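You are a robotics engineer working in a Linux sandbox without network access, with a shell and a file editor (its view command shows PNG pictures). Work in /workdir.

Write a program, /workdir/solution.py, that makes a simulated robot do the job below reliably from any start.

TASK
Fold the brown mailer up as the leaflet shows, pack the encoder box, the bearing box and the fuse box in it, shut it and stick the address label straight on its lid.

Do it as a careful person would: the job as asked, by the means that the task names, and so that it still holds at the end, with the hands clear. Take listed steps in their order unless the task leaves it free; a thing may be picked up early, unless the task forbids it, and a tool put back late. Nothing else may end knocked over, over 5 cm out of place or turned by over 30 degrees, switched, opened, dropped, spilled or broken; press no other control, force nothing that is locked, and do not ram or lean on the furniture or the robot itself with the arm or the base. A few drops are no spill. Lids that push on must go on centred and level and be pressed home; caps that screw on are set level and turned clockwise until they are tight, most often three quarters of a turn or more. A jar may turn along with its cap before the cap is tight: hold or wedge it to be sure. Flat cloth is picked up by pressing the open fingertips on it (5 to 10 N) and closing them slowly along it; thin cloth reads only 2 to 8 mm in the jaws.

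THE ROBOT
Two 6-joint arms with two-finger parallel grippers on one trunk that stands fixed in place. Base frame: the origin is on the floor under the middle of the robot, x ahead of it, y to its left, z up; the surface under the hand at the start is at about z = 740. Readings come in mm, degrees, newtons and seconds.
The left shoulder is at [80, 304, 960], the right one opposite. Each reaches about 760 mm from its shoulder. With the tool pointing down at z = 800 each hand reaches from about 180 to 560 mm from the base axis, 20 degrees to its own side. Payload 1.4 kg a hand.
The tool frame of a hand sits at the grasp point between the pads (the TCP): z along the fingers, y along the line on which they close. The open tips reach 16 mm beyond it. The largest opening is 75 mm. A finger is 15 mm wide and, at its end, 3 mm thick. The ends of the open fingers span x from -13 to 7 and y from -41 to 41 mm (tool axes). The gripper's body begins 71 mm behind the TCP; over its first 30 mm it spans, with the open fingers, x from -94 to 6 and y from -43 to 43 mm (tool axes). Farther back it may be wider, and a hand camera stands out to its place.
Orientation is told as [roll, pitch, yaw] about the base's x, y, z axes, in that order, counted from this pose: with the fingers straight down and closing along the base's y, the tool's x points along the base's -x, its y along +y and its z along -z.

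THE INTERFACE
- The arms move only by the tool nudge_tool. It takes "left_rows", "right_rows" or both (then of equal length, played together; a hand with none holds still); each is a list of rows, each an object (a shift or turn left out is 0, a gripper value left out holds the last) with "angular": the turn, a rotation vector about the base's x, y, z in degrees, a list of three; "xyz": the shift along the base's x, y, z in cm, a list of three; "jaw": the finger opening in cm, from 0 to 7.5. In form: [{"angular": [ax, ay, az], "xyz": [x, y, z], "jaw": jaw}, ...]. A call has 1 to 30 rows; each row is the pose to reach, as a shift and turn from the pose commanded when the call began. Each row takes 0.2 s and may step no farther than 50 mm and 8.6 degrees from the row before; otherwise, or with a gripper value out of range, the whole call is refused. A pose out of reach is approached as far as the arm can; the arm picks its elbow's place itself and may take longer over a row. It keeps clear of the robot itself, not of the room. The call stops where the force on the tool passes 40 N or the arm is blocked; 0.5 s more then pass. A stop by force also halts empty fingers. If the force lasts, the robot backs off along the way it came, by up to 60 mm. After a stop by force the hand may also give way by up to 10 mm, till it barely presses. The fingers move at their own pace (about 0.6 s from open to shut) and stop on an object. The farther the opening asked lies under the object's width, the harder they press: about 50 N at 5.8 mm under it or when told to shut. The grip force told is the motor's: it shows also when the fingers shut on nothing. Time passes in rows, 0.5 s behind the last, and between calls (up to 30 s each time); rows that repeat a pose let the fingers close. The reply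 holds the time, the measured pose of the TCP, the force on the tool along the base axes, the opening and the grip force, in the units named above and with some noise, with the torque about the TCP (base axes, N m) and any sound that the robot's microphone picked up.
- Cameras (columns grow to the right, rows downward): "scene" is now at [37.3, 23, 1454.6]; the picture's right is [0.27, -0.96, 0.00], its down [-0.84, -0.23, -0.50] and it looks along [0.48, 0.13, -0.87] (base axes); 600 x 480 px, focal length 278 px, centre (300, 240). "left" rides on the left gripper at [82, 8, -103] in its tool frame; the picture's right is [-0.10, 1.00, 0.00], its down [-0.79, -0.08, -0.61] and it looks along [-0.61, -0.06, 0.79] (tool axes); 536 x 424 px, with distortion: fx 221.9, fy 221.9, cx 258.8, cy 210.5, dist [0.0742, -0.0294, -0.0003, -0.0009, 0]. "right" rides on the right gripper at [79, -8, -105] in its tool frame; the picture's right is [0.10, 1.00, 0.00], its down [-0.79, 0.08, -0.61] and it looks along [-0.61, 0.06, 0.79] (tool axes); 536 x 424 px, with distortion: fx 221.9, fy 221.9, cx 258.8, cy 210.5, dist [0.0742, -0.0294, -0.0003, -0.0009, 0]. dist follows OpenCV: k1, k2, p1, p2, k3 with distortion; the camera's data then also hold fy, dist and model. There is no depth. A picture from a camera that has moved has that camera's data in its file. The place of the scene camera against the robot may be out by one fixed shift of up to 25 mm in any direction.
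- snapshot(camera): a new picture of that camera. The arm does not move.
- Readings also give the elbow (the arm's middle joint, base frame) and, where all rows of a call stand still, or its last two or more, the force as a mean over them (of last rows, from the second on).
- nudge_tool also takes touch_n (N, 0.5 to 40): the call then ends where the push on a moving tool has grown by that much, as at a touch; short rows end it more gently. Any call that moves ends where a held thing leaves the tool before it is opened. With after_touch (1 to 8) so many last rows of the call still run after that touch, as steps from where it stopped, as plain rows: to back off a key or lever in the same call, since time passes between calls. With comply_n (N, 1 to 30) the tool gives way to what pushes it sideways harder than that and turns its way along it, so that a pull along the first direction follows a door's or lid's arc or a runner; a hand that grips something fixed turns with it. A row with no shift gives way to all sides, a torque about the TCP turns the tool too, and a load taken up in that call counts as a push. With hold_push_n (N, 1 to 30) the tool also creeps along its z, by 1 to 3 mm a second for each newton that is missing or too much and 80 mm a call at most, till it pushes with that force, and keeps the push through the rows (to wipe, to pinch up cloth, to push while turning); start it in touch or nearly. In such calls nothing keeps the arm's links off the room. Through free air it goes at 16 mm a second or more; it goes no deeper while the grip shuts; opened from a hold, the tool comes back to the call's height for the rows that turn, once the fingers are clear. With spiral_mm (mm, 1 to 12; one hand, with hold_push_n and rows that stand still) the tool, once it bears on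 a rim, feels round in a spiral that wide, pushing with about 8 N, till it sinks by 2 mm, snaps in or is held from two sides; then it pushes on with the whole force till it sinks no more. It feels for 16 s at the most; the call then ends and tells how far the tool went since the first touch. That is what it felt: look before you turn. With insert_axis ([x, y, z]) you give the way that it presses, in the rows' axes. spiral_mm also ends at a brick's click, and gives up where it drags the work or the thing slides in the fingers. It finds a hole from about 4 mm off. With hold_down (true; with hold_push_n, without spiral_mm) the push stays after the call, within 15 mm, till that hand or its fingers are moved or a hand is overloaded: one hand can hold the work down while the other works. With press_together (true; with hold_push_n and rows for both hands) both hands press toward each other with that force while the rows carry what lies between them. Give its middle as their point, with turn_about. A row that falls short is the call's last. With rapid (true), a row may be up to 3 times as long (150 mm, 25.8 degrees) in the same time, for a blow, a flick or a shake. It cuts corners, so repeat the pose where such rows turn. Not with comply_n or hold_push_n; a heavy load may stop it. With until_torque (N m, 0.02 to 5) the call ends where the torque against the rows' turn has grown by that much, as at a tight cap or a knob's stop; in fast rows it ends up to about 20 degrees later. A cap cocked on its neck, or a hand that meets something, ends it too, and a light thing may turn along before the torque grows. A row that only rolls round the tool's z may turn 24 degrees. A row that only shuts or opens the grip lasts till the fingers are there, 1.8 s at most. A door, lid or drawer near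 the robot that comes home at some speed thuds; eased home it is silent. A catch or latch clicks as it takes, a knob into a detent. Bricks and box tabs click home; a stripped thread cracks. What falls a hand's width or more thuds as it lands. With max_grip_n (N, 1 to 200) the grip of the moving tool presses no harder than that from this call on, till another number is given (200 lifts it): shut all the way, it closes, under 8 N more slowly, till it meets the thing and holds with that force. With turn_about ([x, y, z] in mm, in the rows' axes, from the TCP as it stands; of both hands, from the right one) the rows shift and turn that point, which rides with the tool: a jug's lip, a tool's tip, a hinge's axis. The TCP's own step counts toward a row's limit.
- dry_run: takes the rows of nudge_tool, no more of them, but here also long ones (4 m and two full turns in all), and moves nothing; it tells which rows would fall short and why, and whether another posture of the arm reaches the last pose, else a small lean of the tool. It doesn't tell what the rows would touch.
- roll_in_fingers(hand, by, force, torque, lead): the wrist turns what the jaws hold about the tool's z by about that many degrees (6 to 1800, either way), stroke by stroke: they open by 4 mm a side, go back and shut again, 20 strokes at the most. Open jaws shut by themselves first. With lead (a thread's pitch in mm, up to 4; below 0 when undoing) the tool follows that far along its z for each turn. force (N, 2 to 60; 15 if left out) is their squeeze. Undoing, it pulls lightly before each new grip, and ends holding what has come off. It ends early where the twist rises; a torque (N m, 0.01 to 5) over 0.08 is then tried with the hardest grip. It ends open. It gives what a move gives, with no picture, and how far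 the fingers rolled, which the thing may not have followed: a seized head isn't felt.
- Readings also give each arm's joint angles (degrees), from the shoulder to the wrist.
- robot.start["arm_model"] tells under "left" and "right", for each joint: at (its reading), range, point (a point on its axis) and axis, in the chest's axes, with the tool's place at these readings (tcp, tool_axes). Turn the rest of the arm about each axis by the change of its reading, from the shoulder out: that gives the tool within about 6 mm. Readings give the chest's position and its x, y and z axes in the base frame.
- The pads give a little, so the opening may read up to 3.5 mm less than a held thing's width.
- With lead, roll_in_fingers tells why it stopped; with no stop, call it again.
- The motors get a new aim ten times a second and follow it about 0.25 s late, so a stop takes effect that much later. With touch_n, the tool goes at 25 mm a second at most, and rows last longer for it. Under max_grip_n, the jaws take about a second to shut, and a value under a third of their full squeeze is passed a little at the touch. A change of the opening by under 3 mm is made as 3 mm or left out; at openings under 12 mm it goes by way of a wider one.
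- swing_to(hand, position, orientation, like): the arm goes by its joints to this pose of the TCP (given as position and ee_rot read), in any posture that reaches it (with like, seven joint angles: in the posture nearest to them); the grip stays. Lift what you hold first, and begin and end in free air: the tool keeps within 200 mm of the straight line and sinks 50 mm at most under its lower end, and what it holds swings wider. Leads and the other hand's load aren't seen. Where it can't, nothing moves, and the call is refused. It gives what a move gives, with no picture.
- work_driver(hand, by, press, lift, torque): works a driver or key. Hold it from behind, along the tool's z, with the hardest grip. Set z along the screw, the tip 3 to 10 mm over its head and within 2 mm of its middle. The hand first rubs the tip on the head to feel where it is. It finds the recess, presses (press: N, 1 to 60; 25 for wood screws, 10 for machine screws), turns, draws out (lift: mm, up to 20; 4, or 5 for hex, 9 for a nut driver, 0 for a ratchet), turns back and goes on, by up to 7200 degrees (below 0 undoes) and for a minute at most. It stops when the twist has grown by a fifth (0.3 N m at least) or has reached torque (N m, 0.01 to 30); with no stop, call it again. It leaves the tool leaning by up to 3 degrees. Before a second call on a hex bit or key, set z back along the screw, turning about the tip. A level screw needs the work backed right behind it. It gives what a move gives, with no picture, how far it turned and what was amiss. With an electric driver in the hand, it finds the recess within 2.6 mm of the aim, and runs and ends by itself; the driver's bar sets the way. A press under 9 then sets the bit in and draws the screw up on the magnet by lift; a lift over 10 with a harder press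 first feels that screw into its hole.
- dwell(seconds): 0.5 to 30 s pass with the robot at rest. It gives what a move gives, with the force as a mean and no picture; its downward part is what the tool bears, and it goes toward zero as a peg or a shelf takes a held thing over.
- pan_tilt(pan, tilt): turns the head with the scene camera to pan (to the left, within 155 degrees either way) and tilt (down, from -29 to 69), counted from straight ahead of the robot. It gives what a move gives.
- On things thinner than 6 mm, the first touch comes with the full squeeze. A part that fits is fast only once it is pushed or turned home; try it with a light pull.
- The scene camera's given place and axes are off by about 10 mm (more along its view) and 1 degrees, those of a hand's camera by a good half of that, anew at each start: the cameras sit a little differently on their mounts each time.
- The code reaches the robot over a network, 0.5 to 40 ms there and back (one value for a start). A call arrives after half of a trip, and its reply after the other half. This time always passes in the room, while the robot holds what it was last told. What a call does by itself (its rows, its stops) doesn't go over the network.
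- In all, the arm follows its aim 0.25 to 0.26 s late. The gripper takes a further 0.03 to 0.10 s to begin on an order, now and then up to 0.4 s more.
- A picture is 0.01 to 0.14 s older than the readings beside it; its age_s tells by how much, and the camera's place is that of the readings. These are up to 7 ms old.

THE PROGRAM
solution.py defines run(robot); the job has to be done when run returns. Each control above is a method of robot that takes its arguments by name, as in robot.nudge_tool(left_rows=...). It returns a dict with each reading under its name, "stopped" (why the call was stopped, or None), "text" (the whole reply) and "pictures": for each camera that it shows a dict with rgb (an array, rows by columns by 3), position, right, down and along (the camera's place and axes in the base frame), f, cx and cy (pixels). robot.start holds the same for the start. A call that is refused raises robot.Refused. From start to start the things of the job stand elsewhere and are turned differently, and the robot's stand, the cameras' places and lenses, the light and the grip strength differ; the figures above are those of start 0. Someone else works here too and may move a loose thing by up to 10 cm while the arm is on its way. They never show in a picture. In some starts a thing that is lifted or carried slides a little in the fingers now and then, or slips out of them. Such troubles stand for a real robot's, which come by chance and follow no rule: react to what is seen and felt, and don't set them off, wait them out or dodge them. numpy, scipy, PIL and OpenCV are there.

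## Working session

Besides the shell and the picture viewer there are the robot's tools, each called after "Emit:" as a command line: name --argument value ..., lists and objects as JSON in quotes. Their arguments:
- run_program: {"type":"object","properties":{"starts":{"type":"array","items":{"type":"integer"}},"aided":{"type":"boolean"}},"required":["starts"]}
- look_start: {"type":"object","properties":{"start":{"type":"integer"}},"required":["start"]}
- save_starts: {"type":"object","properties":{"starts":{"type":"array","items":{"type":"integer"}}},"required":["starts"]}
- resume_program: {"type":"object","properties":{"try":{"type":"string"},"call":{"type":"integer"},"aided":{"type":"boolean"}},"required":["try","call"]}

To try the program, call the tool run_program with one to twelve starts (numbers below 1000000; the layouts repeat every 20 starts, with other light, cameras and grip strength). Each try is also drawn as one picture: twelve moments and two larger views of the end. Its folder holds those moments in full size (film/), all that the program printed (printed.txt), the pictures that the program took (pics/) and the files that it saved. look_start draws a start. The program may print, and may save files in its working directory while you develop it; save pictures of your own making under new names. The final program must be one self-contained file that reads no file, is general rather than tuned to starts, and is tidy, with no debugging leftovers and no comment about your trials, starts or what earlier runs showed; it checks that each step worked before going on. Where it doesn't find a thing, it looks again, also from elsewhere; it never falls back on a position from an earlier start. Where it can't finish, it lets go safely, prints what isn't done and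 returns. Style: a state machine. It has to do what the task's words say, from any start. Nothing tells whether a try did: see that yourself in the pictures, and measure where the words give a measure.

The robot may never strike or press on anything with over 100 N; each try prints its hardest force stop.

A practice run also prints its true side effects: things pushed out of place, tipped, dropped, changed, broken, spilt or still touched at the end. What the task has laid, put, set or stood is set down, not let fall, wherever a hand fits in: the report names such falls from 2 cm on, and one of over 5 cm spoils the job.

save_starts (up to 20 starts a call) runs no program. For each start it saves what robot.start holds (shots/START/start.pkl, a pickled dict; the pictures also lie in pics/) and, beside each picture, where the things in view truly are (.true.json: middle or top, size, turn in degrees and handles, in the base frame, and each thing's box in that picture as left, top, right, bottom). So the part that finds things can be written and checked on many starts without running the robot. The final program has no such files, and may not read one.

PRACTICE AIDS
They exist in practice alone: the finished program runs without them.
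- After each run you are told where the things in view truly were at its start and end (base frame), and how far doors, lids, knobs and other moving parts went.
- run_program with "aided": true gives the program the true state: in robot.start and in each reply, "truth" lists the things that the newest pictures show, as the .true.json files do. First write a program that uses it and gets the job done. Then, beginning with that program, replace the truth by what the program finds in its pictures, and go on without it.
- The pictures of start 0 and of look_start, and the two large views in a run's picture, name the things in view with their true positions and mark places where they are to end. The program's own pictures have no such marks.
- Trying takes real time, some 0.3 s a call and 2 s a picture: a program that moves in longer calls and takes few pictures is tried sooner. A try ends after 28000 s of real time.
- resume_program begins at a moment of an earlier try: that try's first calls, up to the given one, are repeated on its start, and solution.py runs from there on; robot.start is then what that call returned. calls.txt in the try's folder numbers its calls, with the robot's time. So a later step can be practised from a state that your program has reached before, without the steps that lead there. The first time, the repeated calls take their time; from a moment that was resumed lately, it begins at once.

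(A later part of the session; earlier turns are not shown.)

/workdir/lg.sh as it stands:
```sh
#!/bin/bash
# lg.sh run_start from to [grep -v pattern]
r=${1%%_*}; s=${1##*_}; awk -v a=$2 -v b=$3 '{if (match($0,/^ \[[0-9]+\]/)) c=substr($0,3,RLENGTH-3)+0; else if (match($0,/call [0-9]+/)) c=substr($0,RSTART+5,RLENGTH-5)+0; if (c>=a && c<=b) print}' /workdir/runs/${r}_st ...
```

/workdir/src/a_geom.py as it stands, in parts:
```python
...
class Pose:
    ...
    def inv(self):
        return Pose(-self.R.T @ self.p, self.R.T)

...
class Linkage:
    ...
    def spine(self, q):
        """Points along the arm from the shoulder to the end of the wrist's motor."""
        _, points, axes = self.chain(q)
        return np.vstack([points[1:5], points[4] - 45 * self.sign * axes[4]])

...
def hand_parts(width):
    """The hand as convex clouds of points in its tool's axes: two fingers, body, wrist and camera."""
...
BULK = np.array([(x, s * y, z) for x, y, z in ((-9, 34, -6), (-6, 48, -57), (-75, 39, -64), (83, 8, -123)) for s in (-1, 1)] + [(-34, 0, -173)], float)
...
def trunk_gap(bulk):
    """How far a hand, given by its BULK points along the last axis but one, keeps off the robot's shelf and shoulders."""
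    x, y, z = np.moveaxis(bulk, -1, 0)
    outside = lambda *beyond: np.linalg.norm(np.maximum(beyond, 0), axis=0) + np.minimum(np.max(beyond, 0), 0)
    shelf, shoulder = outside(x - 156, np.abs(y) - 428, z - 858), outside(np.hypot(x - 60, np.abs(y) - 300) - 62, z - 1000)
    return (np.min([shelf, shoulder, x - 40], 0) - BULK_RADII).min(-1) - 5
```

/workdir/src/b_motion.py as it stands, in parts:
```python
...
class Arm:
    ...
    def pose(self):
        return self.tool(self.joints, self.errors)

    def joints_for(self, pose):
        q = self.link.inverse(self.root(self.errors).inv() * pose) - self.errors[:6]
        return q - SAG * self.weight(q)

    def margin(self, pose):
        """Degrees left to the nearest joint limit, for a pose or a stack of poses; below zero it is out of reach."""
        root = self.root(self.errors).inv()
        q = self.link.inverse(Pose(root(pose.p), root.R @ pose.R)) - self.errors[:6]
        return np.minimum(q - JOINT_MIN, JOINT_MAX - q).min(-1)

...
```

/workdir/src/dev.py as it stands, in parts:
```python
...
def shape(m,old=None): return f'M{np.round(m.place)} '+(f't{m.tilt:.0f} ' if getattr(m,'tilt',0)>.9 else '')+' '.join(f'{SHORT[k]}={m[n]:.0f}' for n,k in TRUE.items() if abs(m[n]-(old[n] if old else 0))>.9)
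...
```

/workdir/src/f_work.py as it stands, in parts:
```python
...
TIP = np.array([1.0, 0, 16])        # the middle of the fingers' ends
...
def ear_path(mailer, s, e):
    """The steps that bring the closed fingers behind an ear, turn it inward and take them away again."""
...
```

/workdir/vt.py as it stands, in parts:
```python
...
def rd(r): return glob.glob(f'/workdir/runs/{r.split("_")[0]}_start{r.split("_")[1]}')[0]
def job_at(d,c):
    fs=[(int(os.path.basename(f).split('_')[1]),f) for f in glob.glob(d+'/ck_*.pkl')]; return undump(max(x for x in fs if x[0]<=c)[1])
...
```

View /workdir/v/a.png

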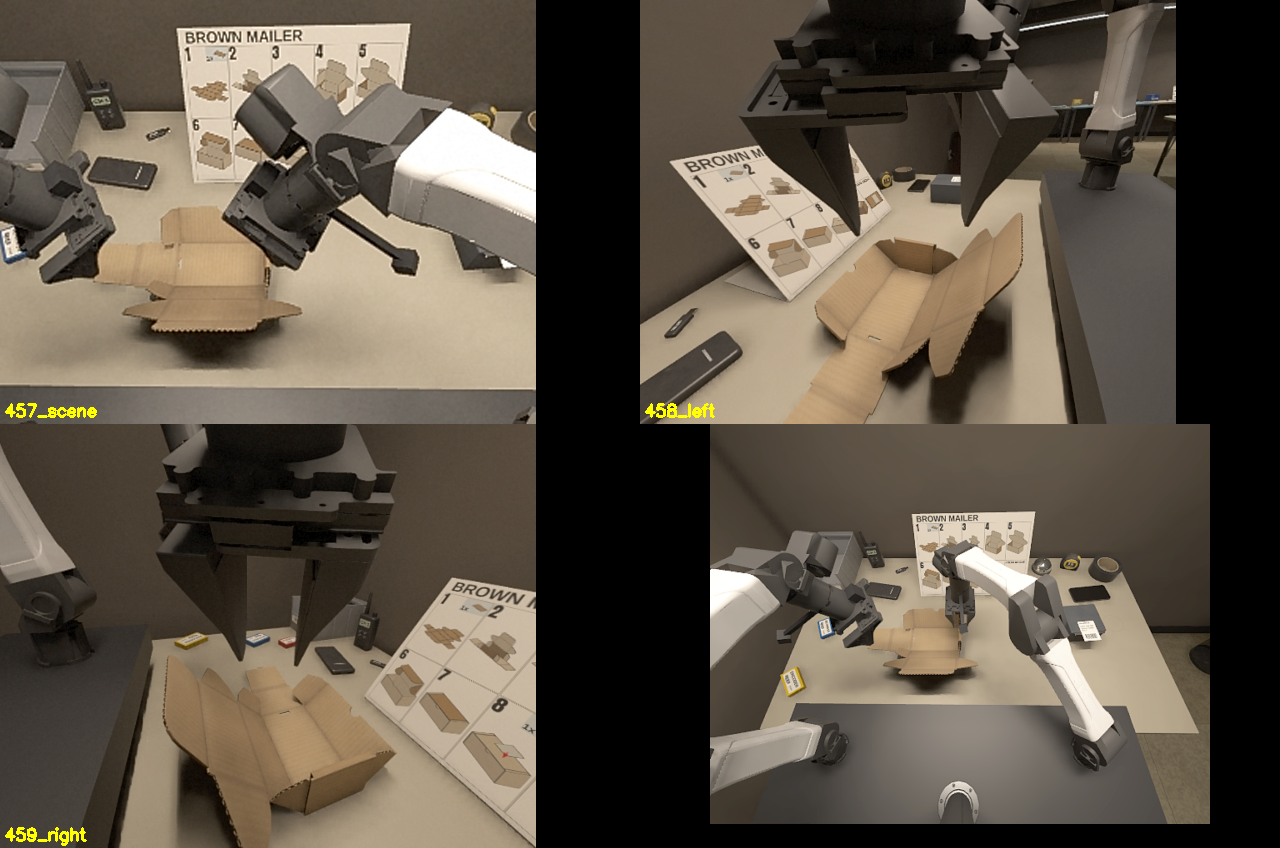

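```bash
cd /workdir && cat > t25.py <<'E'
from vt import *
d=rd('156_2'); job,T=job_at(d,393); rig=job.rig; m=rig.mailer; print(shape(m)); arm=rig.left
entry,push,back=ear_path(m,1,1)
for st in entry+push[:3]:
    q=arm.joints_for(st.pose); print(m.pose.inv()(st.pose(TIP)),q,round(arm.margin(st.pose),1),round(trunk_gap(st.pose(BULK))),(st.pose(np.vstack(hand_parts(0)))[:,2].min()-740).round(), arm.link.spine(q)[1:].ravel())
print(arm.errors)
E
python3 t25.py; grep -n '\[35[456]\]\|\[40[012]\]' runs/156_start2/log.txt | cut -c1-200; sed -n 354,358p runs/156_start2/calls.txt; ls runs/156_start2/film; W=200 ./lg.sh 156_2 66 78; W=200 ./lg.sh 156_6 80 88;  W=200 ./lg.sh 156_1 60 100
```

```text
M[ 439.   24. -268.] F=49 B=12 Lid=-2 T=16 Lo=88 Lt=86 Li=94 Lfe=88 Lbe=88 Ri=7 Rfe=54 Rbe=37
[157.  109.2  24.2] [ -8.   33.7 136.5  15.   47.9  84.7] 33.3 85 21.0 [ 224.9  323.2 1179.6  324.5  337.2  948.3  317.8  336.2  874.6  362.2  342.4  870.5]
[147.  109.2  18. ] [ -5.8  34.9 137.3  11.2  47.7  87.6] 30.4 86 14.0 [ 230.1  317.2 1176.6  322.6  326.6  942.1  318.3  326.1  868.2  363.   330.7  865.6]
[137.  109.2  11.7] [ -3.6  36.1 137.8   7.4  47.6  90.6] 27.4 86 8.0 [ 235.4  310.9 1173.2  320.6  316.2  935.8  318.8  316.1  861.8  363.7  318.9  860.7]
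[127.  109.2   5.5] [ -1.3  37.5 138.3   3.7  47.6  93.5] 24.5 87 2.0 [ 240.7  304.2 1169.4  318.6  306.   929.5  319.3  306.   855.5  364.3  307.   855.9]
[117.  109.2  -0.8] [  0.9  39.  138.6  -0.   47.6  96.4] 21.6 87 -4.0 [ 246.   297.1 1165.3  316.5  296.   923.1  319.7  295.9  849.1  364.7  295.2  851.1]
[115.7 101.2  -0.8] [  1.1  39.6 136.6   1.2  47.7  96.7] 21.3 95 -4.0 [ 248.2  296.5 1163.5  324.4  295.1  923.1  327.8  295.   849.1  372.8  294.2  851.2]
[114.3  93.2  -0.8] [  1.2  40.2 134.6   2.4  47.7  96.9] 21.1 103 -4.0 [ 250.4  295.9 1161.6  332.3  294.2  923.   335.9  294.1  849.1  380.9  293.1  851.3]
[113.   85.2  -0.8] [  1.4  40.9 132.6   3.6  47.7  97.1] 20.9 111 -4.0 [ 252.7  295.4 1159.6  340.2  293.3  923.   344.   293.2  849.1  388.9  292.1  851.4]
[ 0.6 -0.   0.5 -0.7  1.4 -1.2 -0.8 -3.6 -2.  -0.1 -1.2 -0.   2.9  1.8  1.7 -0.4 -0.1 -0.1]
198: [354] fold_ear: l[166,-64,62] e[3,0,0] w0.0 M[440.  28.  93.] Rfe=53 |l 
200: [356] fold_ear: l[130,113,7] e[0,0,0] w0.0  |l 
227: [400] take_wall: r[-84,2,48] e[0,0,0] w9.2  |r f-:Lo-3@[-27,-6,-8] f-:Lt-3@[-27,-6,-8] f+:Lt2@[7,1,-8] f+:Li2
229: [402] fold_ear: l[131,120,8] e[0,0,0] w0.0  |l 
354 630.5 s nudge_tool
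355 632.4 s nudge_tool
356 633.9 s nudge_tool
357 636.0 s nudge_tool
358 638.1 s nudge_tool
00_0s.png
01_62s.png
02_112s.png
03_189s.png
04_272s.png
05_359s.png
06_413s.png
07_477s.png
08_535s.png
09_653s.png
10_689s.png
11_723s.png
 [66] leave_box: l[-589,-4,50] e[2,-2,-4] w64.5 
== centre call 66 t=112 real=156 M[479 -148 -97] 
 WAY cost 696 best goal 42@[395 45 0] ('Drag', 'left', array([0., 0., 0])) [395 45 0]
 [69] slide: l[-110,90,4] e[0,1,4] r[210,-12,0] e[0,-1,0] M[480 -148 -97] |l f-:Lbe2 f+:Lbe1 |r f-:Ri-1 f+:Ri-0
 [70] slide: l[-113,90,4] e[-1,1,1] r[204,-16,0] e[-3,-1,1] M[474 -113 -96] |l f-:Lbe1 f+:Lbe1 |r f-:Ri-1 f+:Ri0
 [71] slide: l[-120,87,2] e[-4,4,-1] r[203,-8,0] e[-2,8,1] M[480 -78 -80] |l f-:Lbe1 f+:Lbe-0 |r f-:Ri-1 f+:Ri-0
 [72] slide: l[-132,80,0] e[-7,-2,-1] r[202,3,1] e[-1,2,2] F[-8,-4,11] M[468 -40 -59] |l f-:Lbe1 f+:Lbe1 |r f-:Ri-1 f+:Ri0
 STOP 73 stopped in row 2 (left hand): the force on the tool passed its limit at 40 N (the readings are from after the stop); the commanded pose is now the measured one
 [73] slide: l[-139,80,-1] e[0,0,0] r[194,5,1] e[0,0,0] M[471 -45 -57] Lbe=1 |l f-:Lbe2 |r f-:Ri-1 f+:Ri-0
!! TROUBLE centre a move was cut short (stopped in row 2 (left hand): the force on the tool passed its limit at 40 N (the readings are fro
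 [74] free_hands: l[-148,80,65] e[-3,-4,-3] 
 [75] free_hands: r[196,-10,64] e[5,-4,-5] 
 resync left
 resync right
 [82] SEE 3v 848/922 d[-0.1 5.3 0.6] 
 WAY cost 638 best goal 11@[380 60 0] ('Drag', 'left', array([0., 0., 0])) [380 60 0]
 [85] slide: l[137,12,1] e[7,2,1] r[-209,-9,0] e[1,1,0] |l f-:Ro1 f+:Ro0 |r f-:Li-1 f+:Li-0
 STOP 86 stopped in row 6 (right hand): the force on the tool passed its limit at 40 N (the readings are from after the stop); the commanded pose is now the measured one
 [86] slide: l[135,4,1] e[0,0,0] r[-207,12,3] e[0,0,0] M[448 -77 97] |l f-:Ro0 f+:Ro0 |r f-:Li2
!! TROUBLE centre a move was cut short (stopped in row 6 (right hand): the force on the tool passed its limit at 40 N (the readings are fr
 [87] free_hands: l[143,12,68] e[5,8,-2] 
 [88] free_hands: r[-212,10,66] e[0,-1,-7] 
 resync left
 resync right
 [60] let_go<pull_box: l[324,-25,46] e[-4,-3,0] 
 box 64_left fuse box (array([243.5, 192.1, 60.4]), 742) ([245.0, 197.0, 748.0], 61.0, 0)
 [65] take_box: l[320,-3,28] e[2,2,0] w74.9 
 [66] take_box: l[319,-4,4] e[1,1,0] w74.9 
 [67] take_box: l[318,-5,4] e[0,0,0] w47.9 
 [68] take_box: l[317,-5,4] e[0,0,0] w41.6 
 STOP 69 stopped in row 3 (left hand): the held thing left the tool; the commanded pose is now the measured one
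 [70] take_box: l[317,-4,47] e[-1,1,2] w16.4 
!! TROUBLE clear the left hand holds 0 mm instead of 36 to 45
 [72] free_hands: l[339,-380,106] e[-5,-15,-13] LOW-9 
 [73] reach<watch: l[140,40,196] e[-1,4,-1] LOW-9 
 resync left
 resync right
 [81] SEE 3v 933/955 d[-3.7 -4.5 -0.8] 
== clear call 81 t=138 real=188 M[427 -65 126] 
 box 86_left fuse box (array([250 , 189.5, 61.9]), 742) ([251.0, 195.0, 748.0], 63.0, 0)
 [87] take_box: l[313,-6,29] e[2,2,1] w74.9 
 [88] take_box: l[313,-6,5] e[2,2,1] w74.9 
 [89] take_box: l[313,-6,5] e[2,2,1] w47.9 
 [90] take_box: l[313,-6,5] e[1,2,1] w41.6 
 [91] take_box: l[308,-9,46] e[-4,-1,1] w41.6 
 ROUTE left penalty [0] ends [20 -2]
 [93] leave_box: l[348,-404,44] e[-3,0,45] w41.6 F[-6,0,18] 
 STOP 94 stopped in row 2 (left hand): the force on the tool passed its limit at 40 N (the readings are from after the stop); the commanded pose is now the measured one
 [94] leave_box: l[346,-408,26] e[0,0,0] w63.3 
!! TROUBLE clear a move was cut short (stopped in row 2 (left hand): the force on the tool passed its limit at 40 N (the readings are fro
 [95] free_hands: l[349,-402,85] e[0,1,-11] w74.5 
 resync left
 resync right
```

```bash
cd /workdir && grep -H 'SEE.*!' runs/156_start*/log.txt | sed 's/runs.156_start//; s/.log.txt//; s/  */ /g' | cut -c1-170; W=200 ./lg.sh 156_2 338 347; W=220 ./lg.sh 156_3 655 720;
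```

```text
0: [354] SEE 3v 817/823 d[4.6 2.5 0.4] Lt=86/89 Li=94/91 Rt=86/91! Ri=94/89!
0: [365] SEE 3v 811/838 d[ 3.8 1.6 -0.2] F=49/49 Lt=86/89 Li=94/91 Rt=86/90! Ri=94/89!
0: [566] SEE 3v 1115/1175 d[4.1 2.4 0.6] Lw=89/94! Rt=90/88 Rw=89/92
0: [567] SEE 1v 441/447 d[3.6 2.4 0.7] Lw=89/94! Rt=90/88 Rw=89/92
0: [586] SEE 1v 441/447 d[3.2 2.4 0.7] Lw=89/94! Rt=90/88 Rw=89/92
0: [608] SEE 3v 1162/1219 d[3.7 1.7 0.5] Lid=89/92 Lw=89/94! Rt=90/88 Rw=89/92
0: [621] SEE 3v 1183/1227 d[3.4 1.9 0.5] Lid=88/92 T=86/88 Lw=89/94! Rt=90/88 Rw=89/92
0: [626] SEE 3v 1142/1177 d[3.1 2.3 0.5] Lid=88/92 T=86/88 Lw=89/94! Rt=90/88 Rw=89/92
2: [332] SEE 3v 491/906 d[-1.5 -1.3 -0.8] F=46/45 B=31/47!
2: [343] SEE 3v 550/957 d[-2.9 -2.2 -0.8] F=46/45 B=13/47!
2: [367] SEE 3v 509/925 d[-1.6 -2.3 -0.4] B=12/47! Ri=0/0 Rfe=54/53 Rbe=42/0!
2: [388] SEE 3v 503/928 d[-1.3 -2.2 -0.6] B=12/47! Ri=7/8 Rfe=54/53 Rbe=37/0!
2: [393] SEE 3v 502/927 d[-2.2 -2.4 -0.6] B=12/47! Rbe=37/0!
2: [413] SEE 3v 504/916 d[-2. -2.4 -0.5] B=11/47! Ri=8/8 Rfe=53/53 Rbe=40/0!
3: [403] SEE 3v 829/846 d[ 2.1 2. -0.1] Li=94/92 Rt=86/90 Ri=94/90!
3: [414] SEE 3v 866/902 d[2. 1.8 0.4] F=43/43 Li=94/92 Rt=86/90 Ri=94/90!
3: [624] SEE 3v 1105/1178 d[1. 2.1 0.2] Lw=89/94! Rw=89/93
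3: [625] SEE 1v 429/447 d[0.7 2. 0.3] Lw=89/94! Rw=89/93
3: [643] SEE 1v 449/464 d[0.5 2. 0.4] Lw=89/94! Rw=89/93
3: [665] SEE 3v 1132/1185 d[ 1.8 3.2 -0.6] Lw=89/94! Rw=89/93
3: [679] SEE 3v 1143/1211 d[ 2.2 1.2 -0.5] Lid=89/92 Lw=89/94! Rw=89/93
3: [684] SEE 3v 1144/1187 d[ 1.8 1.7 -0.6] Lid=89/92 T=86/88 Lw=89/94! Rw=89/93
3: [698] SEE 3v 1168/1230 d[ 1.6 0.8 -0.7] Lid=89/92 T=85/88 Lw=89/93! Rw=89/93
3: [703] SEE 3v 1143/1190 d[ 1.2 1.7 -0.6] Lid=89/92 T=85/88 Lw=89/93! Rw=89/93
4: [305] SEE 3v 875/923 d[-4.3 0.2 0.4] Lt=86/93! Li=94/87!
4: [316] SEE 3v 861/889 d[-3.9 0.8 0.1] F=45/44 Lt=86/92! Li=94/87!
4: [327] SEE 3v 789/839 d[-3.7 -0.3 -0.2] F=45/44 Lt=86/92! Li=94/88!
4: [356] SEE 3v 744/784 d[-3.4 1.1 -0.4] Lt=86/94! Li=94/86! Ri=8/8 Rfe=52/51 Rbe=52/49
4: [390] SEE 3v 851/876 d[-2.9 0.4 0.1] Lt=86/94! Li=94/85! Rt=86/94! Ri=94/86!
4: [401] SEE 3v 775/792 d[-2.9 -1.2 -0.3] F=49/49 Lt=86/94! Li=94/85! Rt=86/93! Ri=94/86!
4: [664] SEE 3v 1051/1119 d[-3.7 0.5 -0.4] Lw=89/94! Rw=89/92
4: [665] SEE 1v 394/409 d[-3.8 0.6 -0.4] Lw=89/94! Rw=89/92
4: [684] SEE 1v 430/436 d[-3.9 0.6 -0.4] Lw=89/94! Rw=89/92
4: [706] SEE 3v 1110/1163 d[-3.5 0.2 -0.8] Lid=89/92 Li=90/88 Lw=89/94! Rw=89/92
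5: [354] SEE 3v 919/942 d[3.2 1.1 0.3] Lt=86/90! Li=94/89! Rt=86/96! Ri=94/84!
5: [365] SEE 3v 898/942 d[2. 0.4 0.6] F=48/47 Lt=86/90! Li=94/89! Rt=86/95! Ri=94/85!
5: [575] SEE 3v 1176/1213 d[1.8 1.1 0.2] Lw=89/94! Rw=89/93!
5: [576] SEE 1v 463/474 d[1.4 0.9 0.2] Lw=89/94! Rw=89/93!
5: [594] SEE 1v 468/474 d[1.2 0.8 0.2] Lw=89/94! Rw=89/93!
5: [616] SEE 3v 1153/1191 d[2.6 1. 0.1] Lid=89/92 Lw=89/94! Rw=89/93!
5: [630] SEE 3v 1142/1191 d[2.6 1.5 0.1] Lid=89/91 Lw=89/93! Rw=89/93!
5: [635] SEE 3v 1147/1186 d[3.1 1.9 0. ] Lid=89/91 Lw=89/93! Rw=89/93!
7: [340] SEE 3v 537/885 d[ 1.7 -1.1 -0. ] B=31/51! Ri=8/8 Rfe=54/53 Rbe=69/51!
7: [351] SEE 3v 500/876 d[ 2. -0.8 0.4] F=50/50 B=26/51! Rbe=69/51!
7: [362] SEE 3v 495/844 d[ 0.7 -0.1 0.3] F=51/50 B=18/51! Rbe=69/51!
7: [396] SEE 3v 564/932 d[ 1.6 -1.8 -0.5] B=18/51! Lt=86/88 Li=94/92 Rt=86/90 Ri=94/90!
7: [407] SEE 3v 724/748 d[ 1.4 -2.6 0.2] F=50/50 Lt=86/88 Li=94/92 Rt=86/90 Ri=94/90!
 [338] leave_wall: r[-86,1,96] e[1,0,1] w34.1 M[442 31 92] Lo=88 Li=93 Lbe=88
 [343] SEE 3v 550/957 d[-2.9 -2.2 -0.8] F=46/45 B=13/47!
 [346] GLANCE True d[-3.2 -3.2 -360.7]
 [656] press<lay_label: l[21,16,75] e[1,1,6] |l f-:Lid2 f+:Lid0
 [657] lay_label: r[14,-19,82] e[-2,-1,-3] w14.3 
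 [658] lay_label: r[13,-63,84] e[-3,0,-1] w14.3 
 [659] lay_label: r[14,-52,140] e[-2,10,15] w14.3 
 [660] let_go<lay_label: l[21,16,110] e[0,1,5] 
== smooth call 660 t=1141 real=2216 M[385 47 -51] F=89 B=91 Lid=92 T=89 Lo=90 Lt=91 Li=89 Lfe=89 Lbe=89 Lw=94 Ro=90 Rt=91 Ri=89 Rfe=89 Rbe=89 Rw=93
 [665] SEE 3v 1132/1185 d[1.8 3.2 -0.6] Lw=89/94! Rw=89/93
 [666] reach<park: r[356,-465,190] e[-1,-2,-1] w14.3 M[385 46 -50] 
 [668] smooth_label: l[15,-3,87] e[0,-1,0] 
 STOP 669 stopped in row 6 (left hand): the force on the tool passed its limit at 40 N (the readings are from after the stop); the commanded pose is now the measured one
 [669] smooth_label: l[13,-30,72] e[0,0,0] M[386 47 -50] |l f-:Lid-0 f+:Lid-0
!! TROUBLE smooth a move was cut short (stopped in row 6 (left hand): the force on the tool passed its limit at 40 N (the readings are fro
 [670] free_hands: l[2,-30,138] e[-1,0,-2] 
 resync left
 resync right
 [679] SEE 3v 1143/1211 d[2.2 1.2 -0.5] Lid=89/92 Lw=89/94! Rw=89/93
== smooth call 679 t=1171 real=2252 M[386 47 -50] F=89 B=91 Lid=92 T=88 Lo=90 Lt=91 Li=89 Lfe=89 Lbe=89 Lw=94 Ro=90 Rt=91 Ri=89 Rfe=89 Rbe=89 Rw=93
 [684] SEE 3v 1144/1187 d[1.8 1.7 -0.6] Lid=89/92 T=86/88 Lw=89/94! Rw=89/93
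 [687] smooth_label: l[15,0,85] e[1,2,-2] 
 STOP 688 stopped in row 6 (left hand): the force on the tool passed its limit at 40 N (the readings are from after the stop); the commanded pose is now the measured one
 [688] smooth_label: l[14,-26,72] e[0,0,0] |l f-:Lid1 f+:Lid1
!! TROUBLE smooth a move was cut short (stopped in row 6 (left hand): the force on the tool passed its limit at 40 N (the readings are fro
 [689] free_hands: l[4,-28,138] e[0,-2,-1] 
 resync left
 resync right
 [698] SEE 3v 1168/1230 d[1.6 0.8 -0.7] Lid=89/92 T=85/88 Lw=89/93! Rw=89/93
== smooth call 698 t=1198 real=2284 M[387 47 -50] F=89 B=91 Lid=92 T=88 Lo=90 Lt=91 Li=89 Lfe=89 Lbe=89 Lw=93 Ro=90 Rt=91 Ri=89 Rfe=89 Rbe=89 Rw=93
 [699] reach<watch: r[48,-137,234] e[-2,2,-2] w14.3 M[387 47 -50] 
 [703] SEE 3v 1143/1190 d[1.2 1.7 -0.6] Lid=89/92 T=85/88 Lw=89/93! Rw=89/93
 [706] smooth_label: l[15,-1,89] e[0,1,2] 
 [707] smooth_label: l[15,-28,84] e[0,-2,-3] 
 [708] smooth_label: l[2,-29,88] e[4,-1,1] 
 [709] smooth_label: l[31,-25,85] e[-1,2,-2] 
 [710] smooth_label: l[33,0,86] e[1,2,-1] 
 [711] smooth_label: l[-1,-1,85] e[1,1,-2] 
 [712] smooth_label: l[-3,27,82] e[-1,2,-5] 
 [713] smooth_label: l[14,23,85] e[-1,-2,-2] 
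 [714] smooth_label: l[31,26,84] e[-1,2,-3] 
 [715] smooth_label: l[35,28,113] e[3,4,-2] 
END done 13 3 t=1233 M[387 47 -50] F=89 B=91 Lid=92 T=88 Lo=90 Lt=91 Li=89 Lfe=89 Lbe=89 Lw=93 Ro=90 Rt=91 Ri=89 Rfe=89 Rbe=89 Rw=93
```

```bash
cd /workdir && W=200 ./lg.sh 156_4 478 497;  W=200 ./lg.sh 156_4 568 615; W=200 ./lg.sh 156_7 556 620
```

```text
 [479] SEE 3v 1171/1218 d[-3.3 0.3 0.2] F=87/89 T=17/21
 [482] GLANCE True d[-3.8 0.2 -0.3]
 [484] take_wall: r[28,-39,59] e[-2,7,9] w14.5 |r f+:F-3
 [485] take_wall: r[26,-46,58] e[-4,7,8] w2.8 M[399 47 -53] t1 B=89 Lid=4 |r f-:F2 f+:F-2
 [486] take_wall: r[26,-46,58] e[0,0,0] w2.8 |r f-:F1 f+:F-2
 [487] reach<open_lid: l[-75,-10,220] e[-2,-3,2] M[399 47 -53] t1 T=26
 SHORT 488 left hand out of reach, approached as far as the arm can: row 4 (row 4: the arm would meet the other arm; short by 10.0 mm and 1.0 degrees)
 [488] open_lid: l[-44,0,187] e[0,0,0] 
!! TROUBLE fold11 a move was cut short (out of reach)
 SHORT 489 right hand out of reach, approached as far as the arm can: row 1 (row 1: the arm would meet the other arm; short by 11.0 mm and 2.0 degrees)
 [489] free_hands: r[26,-47,57] e[0,0,0] w22.7 
 [490] free_hands: r[33,-43,72] e[1,-6,-11] w22.7 M[408 48 -48] T=21
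 resync right
 resync left
 [575] free_hands: l[-206,353,121] e[2,-2,-2] w74.5 
 [580] SEE 3v 1085/1135 d[-4 -0.5 0.3] 
== pack1 call 580 t=1039 real=1975 M[385 62 -51] F=89 B=89 Lid=-53 T=62 Lo=90 Lt=91 Li=88 Lfe=89 Lbe=89 Lw=94 Ro=90 Rt=90 Ri=89 Rfe=89 Rbe=89 Rw=92
 box 582_left bearing box (array([526.9, 454.5, 1.8]), 726) ([576.0, 457.0, 748.0], 180.0, 0)
 box 584_left bearing box None ([576.0, 457.0, 748.0], 180.0, 0)
 box 589_left bearing box (array([549.9, 451.3, 0 ]), 722) ([576.0, 457.0, 748.0], 180.0, 0)
 box 591_left bearing box (array([597.9, 464.3, 179.7]), 757) ([576.0, 457.0, 748.0], 180.0, 0)
!! TROUBLE pack1 the bearing box cannot be taken
 [592] free_hands: l[-197,368,122] e[1,-1,-2] w74.5 
 [597] SEE 3v 1088/1140 d[-4.1 -0.4 0.3] 
== pack1 call 597 t=1064 real=2008 M[385 62 -51] F=89 B=89 Lid=-53 T=62 Lo=90 Lt=91 Li=88 Lfe=89 Lbe=89 Lw=94 Ro=90 Rt=90 Ri=89 Rfe=89 Rbe=89 Rw=92
 box 599_left bearing box (array([565.8, 457.2, 0.1]), 735) ([576.0, 457.0, 748.0], 180.0, 0)
 box 601_left bearing box (array([575.2, 458.8, -0.4]), 737) ([576.0, 457.0, 748.0], 180.0, 0)
 [602] take_box: l[-185,402,24] e[-1,0,-2] w74.5 
 [603] take_box: l[-184,403,1] e[0,1,0] w74.5 
 [604] take_box: l[-184,401,0] e[0,-1,-2] w53.5 
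 [605] take_box: l[-184,401,-1] e[0,-1,-3] w47.7 
 [606] take_box: l[-185,400,37] e[-1,-2,-5] w47.7 
 [608] SEE 2v 818/842 d[-4.3 -1 0.3] 
 [610] pack: l[-5,1,103] e[-5,-2,-5] w47.7 
 [611] leave_box: l[-2,1,21] e[-2,-2,-2] w47.7 |l f+:B1 f+:Lid1
 [612] leave_box: l[0,2,107] e[0,-1,-1] w52.7 
 [613] pack: l[-189,-17,114] e[1,0,1] w52.7 
 [558] take_box: l[-377,332,25] e[1,-1,0] w75.1 
 [559] take_box: l[-378,334,3] e[1,2,2] w75.1 
 [560] take_box: l[-379,333,2] e[0,1,1] w53.9 
 [561] take_box: l[-379,334,2] e[0,1,1] w47.8 
 [562] take_box: l[-379,330,37] e[-1,-2,-4] w47.8 
 [564] SEE 2v 793/816 d[1.1 -2.1 0.3] Rw=93/90
 STOP 565 stopped in row 10 (left hand): the held thing left the tool; the commanded pose is now the measured one
 [567] pack: l[0,3,109] e[0,0,1] w0.6 
!! TROUBLE pack1 the left hand holds 1 mm instead of 42 to 51
 [568] free_hands: l[-5,5,178] e[2,2,1] w20.6 
 resync left
 resync right
 [577] SEE 3v 1100/1143 d[1.5 -2.9 0.6] Rw=93/90
== pack1 call 577 t=1027 real=2058 M[381 65 -51] F=89 B=89 Lid=-54 T=64 Lo=90 Lt=89 Li=91 Lfe=89 Lbe=89 Lw=94 Ro=90 Rt=89 Ri=90 Rfe=89 Rbe=89 Rw=90
 box 576_left bearing box None ([366.0, 469.0, 757.0], -144.0, 25)
 box 577_right bearing box None ([366.0, 469.0, 757.0], -144.0, 25)
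 box 579_left bearing box None ([366.0, 469.0, 757.0], -144.0, 25)
 box 584_left bearing box (array([374.5, 472.1, 35.6]), 744) ([366.0, 469.0, 757.0], -144.0, 25)
 [585] take_box: l[-322,255,32] e[-1,0,0] w75.1 
 [586] take_box: l[-322,254,13] e[-1,-1,4] w75.1 
 [587] take_box: l[-323,258,13] e[-1,3,4] w53.9 
 [588] take_box: l[-323,260,13] e[-2,4,4] w36.8 
!! TROUBLE pack1 the left hand holds 37 mm instead of 42 to 51
 [589] free_hands: l[-319,253,81] e[4,1,0] w56.8 
 [594] SEE 3v 1066/1121 d[1.4 -2.6 0.4] Rw=93/90
== pack1 call 594 t=1056 real=2094 M[381 65 -51] F=89 B=89 Lid=-54 T=64 Lo=90 Lt=89 Li=91 Lfe=89 Lbe=89 Lw=94 Ro=90 Rt=89 Ri=90 Rfe=89 Rbe=89 Rw=90
 box 593_left bearing box None ([375.0, 462.0, 764.0], -146.0, 90)
 box 594_right bearing box None ([375.0, 462.0, 764.0], -146.0, 90)
 box 596_left bearing box None ([375.0, 462.0, 764.0], -146.0, 90)
 box 601_left bearing box None ([375.0, 462.0, 764.0], -146.0, 90)
 box 605_left bearing box (array([381.9, 449.3, 33.8]), 749) ([375.0, 462.0, 764.0], -146.0, 90)
 [606] take_box: l[-297,244,37] e[2,-1,0] w74.8 
 [607] take_box: l[-297,245,14] e[2,0,0] w74.8 
 [608] take_box: l[-298,245,13] e[1,-1,-1] w53.9 
 [609] take_box: l[-298,245,13] e[1,-1,-1] w36.0 
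!! TROUBLE pack1 the left hand holds 36 mm instead of 42 to 51
 [610] free_hands: l[-296,239,82] e[3,2,0] w56.0 
 [615] SEE 3v 1077/1135 d[1.1 -2.5 0.5] Rw=93/90
END pack 13 1 t=1091 M[381 65 -51] F=89 B=89 Lid=-54 T=64 Lo=90 Lt=89 Li=91 Lfe=89 Lbe=89 Lw=94 Ro=90 Rt=89 Ri=90 Rfe=89 Rbe=89 Rw=90
```

```bash
cd /workdir && cat t22.py; cat src/e_fit.py | sed -n 1,112p; sed -n 110,190p src/d_mailer.py; python3 t22.py 156_2 332
```

```text
from vt import *
def refit(r,c,show=True):
    d=rd(r); views,guesses,spreads,shift,t=undump(f'{d}/fit_{c}.pkl'); pm=picmap(d); vs=[]
    for v in views:
        w=lv(pm[int(v.pic.split('_')[0])]); w.balance(v.white); w.pose,w.doubt=v.pose,v.doubt; w.open=np.unpackbits(v.mask,axis=1)[:,:w.open.shape[1]].astype('f4'); vs.append(w)
    return vs,guesses,spreads,shift,t
def draw(vs,m,out='v/a.png',scale=1):
    ims=[]
    for v in vs:
        im=gam(v.rgb).copy(); im[v.open<1]//=2
        for p in Contour(v,m).pixels: cv2.circle(im,tuple(np.round(p).astype(int)),1,(0,255,0),-1)
        ims.append(im)
    sheet(ims,len(ims),out,scale)
if __name__=='__main__':
    vs,g,sp,sh,t=refit(sys.argv[1],int(sys.argv[2]))
    for w in (1,12):
        for x in g:
            f=Fit(vs,x,doubts(min(sh*w,45),min(sh*w/2.5,15),{p.name:.8 for p,a in zip(PANELS,x.angles) if a}|sp)); print(w,f.agreeing,f.expected,round(f.merit),shape(f.mailer))
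    print('true',shape(t)); draw(f.views,f.mailer,scale=.9)


# ------------------------------------------------- fitting it to the pictures

PIXEL_NOISE = 2.0       # of one border point, allowing for the errors that its neighbours share


def doubts(shift=0.0, yaw=0.0, angles=()):
    """The spread of the mailer's place and of the named creases' angles."""
    doubt = np.r_[shift, shift, yaw, np.zeros(len(PANELS))]
    for name in angles:
        doubt[3 + INDEX[name]] = angles[name]
    return doubt


def bent_creases(mailer):
    """The spreads of the creases that are bent and have been left alone; those of a locked side cannot move."""
    fast = lambda name: name[0] in ("outer", "top", "inner", "ear") and mailer.locked(name[1])
    return {panel.name: 0.8 for panel, angle in zip(PANELS, mailer.angles) if angle and not fast(panel.name)}


def slopes(function, x, step=0.05):
    value = function(x)
    return value, np.column_stack([(function(x + step * way) - value) / step for way in np.eye(len(x))])


def robust_step(misses, J, x, spread, scale):
    """The change of x that best removes the misses, outliers aside, and the information it rests on."""
    change = np.zeros(len(x))
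    for _ in range(6):
        weight = 1 / (1 + ((misses + J @ change) / scale) ** 2)
        information = J.T @ (J * weight[:, None])
        change = -np.linalg.solve(information + np.diag(spread ** -2.0), J.T @ (misses * weight) + x / spread ** 2)
    return change, information


class Fit:
    """Lays the mailer onto some views, each unknown held near its guess by its spread."""

    def __init__(self, views, guess, doubt):
        self.given, self.guess, self.free = views, guess, np.nonzero(doubt)[0]
        self.spread = np.concatenate([doubt[self.free]] + [view.doubt for view in views])
        self.x, self.votes = np.zeros(len(self.spread)), [view.card() for view in views]
        self.search()
        for reach in (9, 6, 4, 3):
            self.refine(reach)
        self.mailer, self.views = self.state(self.x)
        self.merit = self.score(self.x)

    def state(self, x):
        change = np.zeros(3 + len(PANELS))
        change[self.free] = x[:len(self.free)]
        nudges = x[len(self.free):].reshape(-1, 6)
        return self.guess.changed(change), [v.at(v.pose.nudged(six)) for v, six in zip(self.given, nudges)]

    def score(self, x):
        """How much card the silhouettes hold, less a charge for straying from the guess."""
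        mailer, views = self.state(x)
        held = sum(vote[mailer.silhouette(view)].sum() for vote, view in zip(self.votes, views))
        return held - 5 * ((x / self.spread) ** 2).sum()

    def search(self):
        """Tries the doubtful unknowns one by one for the best score."""
        best = self.score(self.x)
        for share in (0.8, 0.4, 0.2, 0.1):
            for i in np.nonzero(self.spread * share > 0.7)[0]:
                tries = [self.x + np.eye(len(self.x))[i] * self.spread[i] * share * k for k in (-3, -2, -1, 1, 2, 3)]
                scores = [self.score(x) for x in tries]
                if max(scores) > best:
                    best, self.x = max(scores), tries[int(np.argmax(scores))]

    def refine(self, reach):
        mailer, views = self.state(self.x)
        expected = [Contour(view, mailer) for view in views]
        self.expected = sum(len(c.index) for c in expected) + 1
        self.contours = [c.match(view, reach) for c, view in zip(expected, views)]

        def misses(x):
            mailer, views = self.state(x)
            return np.concatenate([c.misses(v, mailer) * c.weight for c, v in zip(self.contours, views)]) / PIXEL_NOISE

        value, J = slopes(misses, self.x)
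        change, self.information = robust_step(value, J, self.x, self.spread, reach / 4 / PIXEL_NOISE)
        self.x = self.x + change
        leeway = np.maximum(np.concatenate([c.scale for c in self.contours]), 1)
        self.agreeing = int((np.abs(value + J @ change) * PIXEL_NOISE < leeway).sum())


# --------------------------------------------------------------- calibration

FINGER_CORNERS = np.array([[5.1, -39.6, 16], [5.1, 39.6, 16]])      # the open fingers' points as their camera sees them


def find_fingertip(view, near):
    """The pixel of a dark finger's point near an expected pixel, or NaN."""
    x0, y0 = np.round(near).astype(int) - [30, 35]
    patch = cv2.resize(view.light[y0:y0 + 75, x0:x0 + 60], None, fx=4, fy=4, interpolation=cv2.INTER_CUBIC)
    dark, bright = np.percentile(patch[-40:], 15), np.percentile(patch[:60], 50)
    labels = cv2.connectedComponents((patch < (dark + bright) / 2).astype(np.uint8))[1]
    roots = labels[-1][labels[-1] > 0]
    if bright > 1.8 * dark and len(roots):
        ys, xs = np.nonzero(labels == np.bincount(roots).argmax())
        top = ys.min()
        if top >= 4 and np.ptp(xs[ys < top + 30]) <= 70:
            return (np.array([xs[ys < top + 8].mean(), top - 0.5]) + 0.5) / 4 - 0.5 + [x0, y0]
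    return np.full(2, np.nan)


class Sighting:
    """Where a hand's camera was against the flat blank, and how well the picture tells it."""

    def __init__(self, arm, view, blank):

    def locate(self, points, owners):
        return self.origins[owners] + np.einsum("nij,nj->ni", self.axes[owners], points)

    def skin(self):
        """Points all over what stands up from the table."""
        points = self.locate(SKIN, SKIN_PANEL)
        return points[points[:, 2] > TABLE + 2 * CARD]

    def changed(self, change):
        return Mailer(self.place + change[:3], self.angles + change[3:])

    def silhouette(self, view):
        """The pixels that it covers, at half size."""
        mask = np.zeros_like(view.light[::2, ::2], np.uint8)
        pixels = np.round(np.clip(view.project(self.locate(CORNERS, CORNER_PANEL)), -4000, 4000) * 8).astype(np.int32)
        for i in range(len(PANELS)):
            cv2.fillPoly(mask, [pixels[CORNER_PANEL == i]], 1, shift=4)
        return mask > 0

    def covers(self, eye, rays, faces=(0, -CARD)):
        """Which rays from the eye meet the card."""
        start = np.einsum("pij,pi->pj", self.axes, eye - self.origins)[:, None]
        way = rays @ self.axes
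        hit = np.zeros(len(rays), bool)
        for z in faces:
            reach = (z - start[..., 2]) / (way[..., 2] + 1e-9)
            cell = np.clip((start[..., :2] + way[..., :2] * reach[..., None] + 300) * 2 + 0.5, 0, 1199).astype(int)
            hit |= ((PANEL_MAP[cell[..., 1], cell[..., 0]] == np.arange(len(PANELS))[:, None]) & (reach > 0)).any(0)
        return hit


class Contour:
    """The points at which a view should see the card against something else."""

    def __init__(self, view, mailer):
        axes = mailer.axes[RIM_PANEL]
        eye = np.einsum("nij,ni->nj", axes, view.pose.p - mailer.origins[RIM_PANEL]) - RIM
        face = -np.sign(eye[:, 2] * (eye * RIM_OUT).sum(1))
        points = RIM + Z * face[:, None] * CARD / 2
        world = mailer.locate(points, RIM_PANEL)
        pixels = view.project(world)
        tangent = view.project(mailer.locate(points + np.cross(Z, RIM_OUT), RIM_PANEL)) - pixels
        normal = unit(np.c_[-tangent[:, 1], tangent[:, 0]] + 1e-9)
        inward = view.project(mailer.locate(points - 0.2 * RIM_OUT - Z * face[:, None] * 0.2, RIM_PANEL)) - pixels
        normal *= -np.sign((normal * inward).sum(1, keepdims=True))
        free = (sample(view.open, pixels, 0) == 1) & (sample(view.shade, pixels + 4 * normal, 0) > 0.3)
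        keep = np.nonzero(view.sees(world, pixels) & free & (np.linalg.norm(tangent, axis=1) > 0.12))[0]
        for gap in (2.0, 5.0):
            if len(keep):
                keep = keep[~mailer.covers(view.pose.p, view.rays(pixels[keep] + gap * normal[keep]))]
        self.index, self.points, self.owners = keep, points[keep], RIM_PANEL[keep]
        self.pixels, self.normal = pixels[keep], normal[keep]
        self.scale = np.linalg.norm(tangent[keep], axis=1)          # pixels to the millimetre
        self.weight = np.minimum(self.scale, 1) ** 0.5

    def select(self, chosen):
        for name, values in list(vars(self).items()):
            setattr(self, name, values[chosen])
        return self

    def match(self, view, reach):
        """Moves each pixel to the nearby border of the card's colour, and drops those that find none."""
        offsets = np.arange(-reach - 2, reach + 2.01, 0.5)
        strips = self.pixels[:, None] + self.normal[:, None] * offsets[:, None]
        brown, tint, shade, free = (sample(image, strips, 0) for image in (view.brown, view.tint, view.shade, view.open))
        step = brown[:, :-6] - brown[:, 6:]
        strength = np.clip(tint[:, :-8], 0, 1) - np.clip(tint[:, 8:], 0, 1)
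        strength[(np.minimum(free[:, 8:], free[:, :-8]) < 1) | (shade[:, 8:] < 0.3)] = 0
        best = (strength * (1 - 0.3 * (offsets[4:-4] / (reach + 1)) ** 2)).argmax(1)
        step = np.where(np.abs(np.arange(step.shape[1]) - 1 - best[:, None]) <= 4, step, 0)
        weight = np.maximum(step - 0.7 * step.max(1, keepdims=True), 0) + 1e-9
        self.pixels = self.pixels + self.normal * ((weight * offsets[3:-3]).sum(1) / weight.sum(1))[:, None]
        return self.select(strength[np.arange(len(best)), best] > 0.4)

    def misses(self, view, mailer):
        return ((view.project(mailer.locate(self.points, self.owners)) - self.pixels) * self.normal).sum(1)
1 494 908 15300 M[ 410.   43. -250.] F=46 B=31 Lid=-2 T=17 Lo=88 Lt=86 Li=94 Lfe=88 Lbe=88
12 494 907 15292 M[ 409.   43. -250.] F=46 B=31 Lid=-2 T=17 Lo=88 Lt=86 Li=94 Lfe=88 Lbe=88
true M[411.  44. 111.] F=45 B=47 Lid=-1 T=17 Lo=88 Lt=87 Li=93 Lfe=88 Lbe=88 Lw=-1
```

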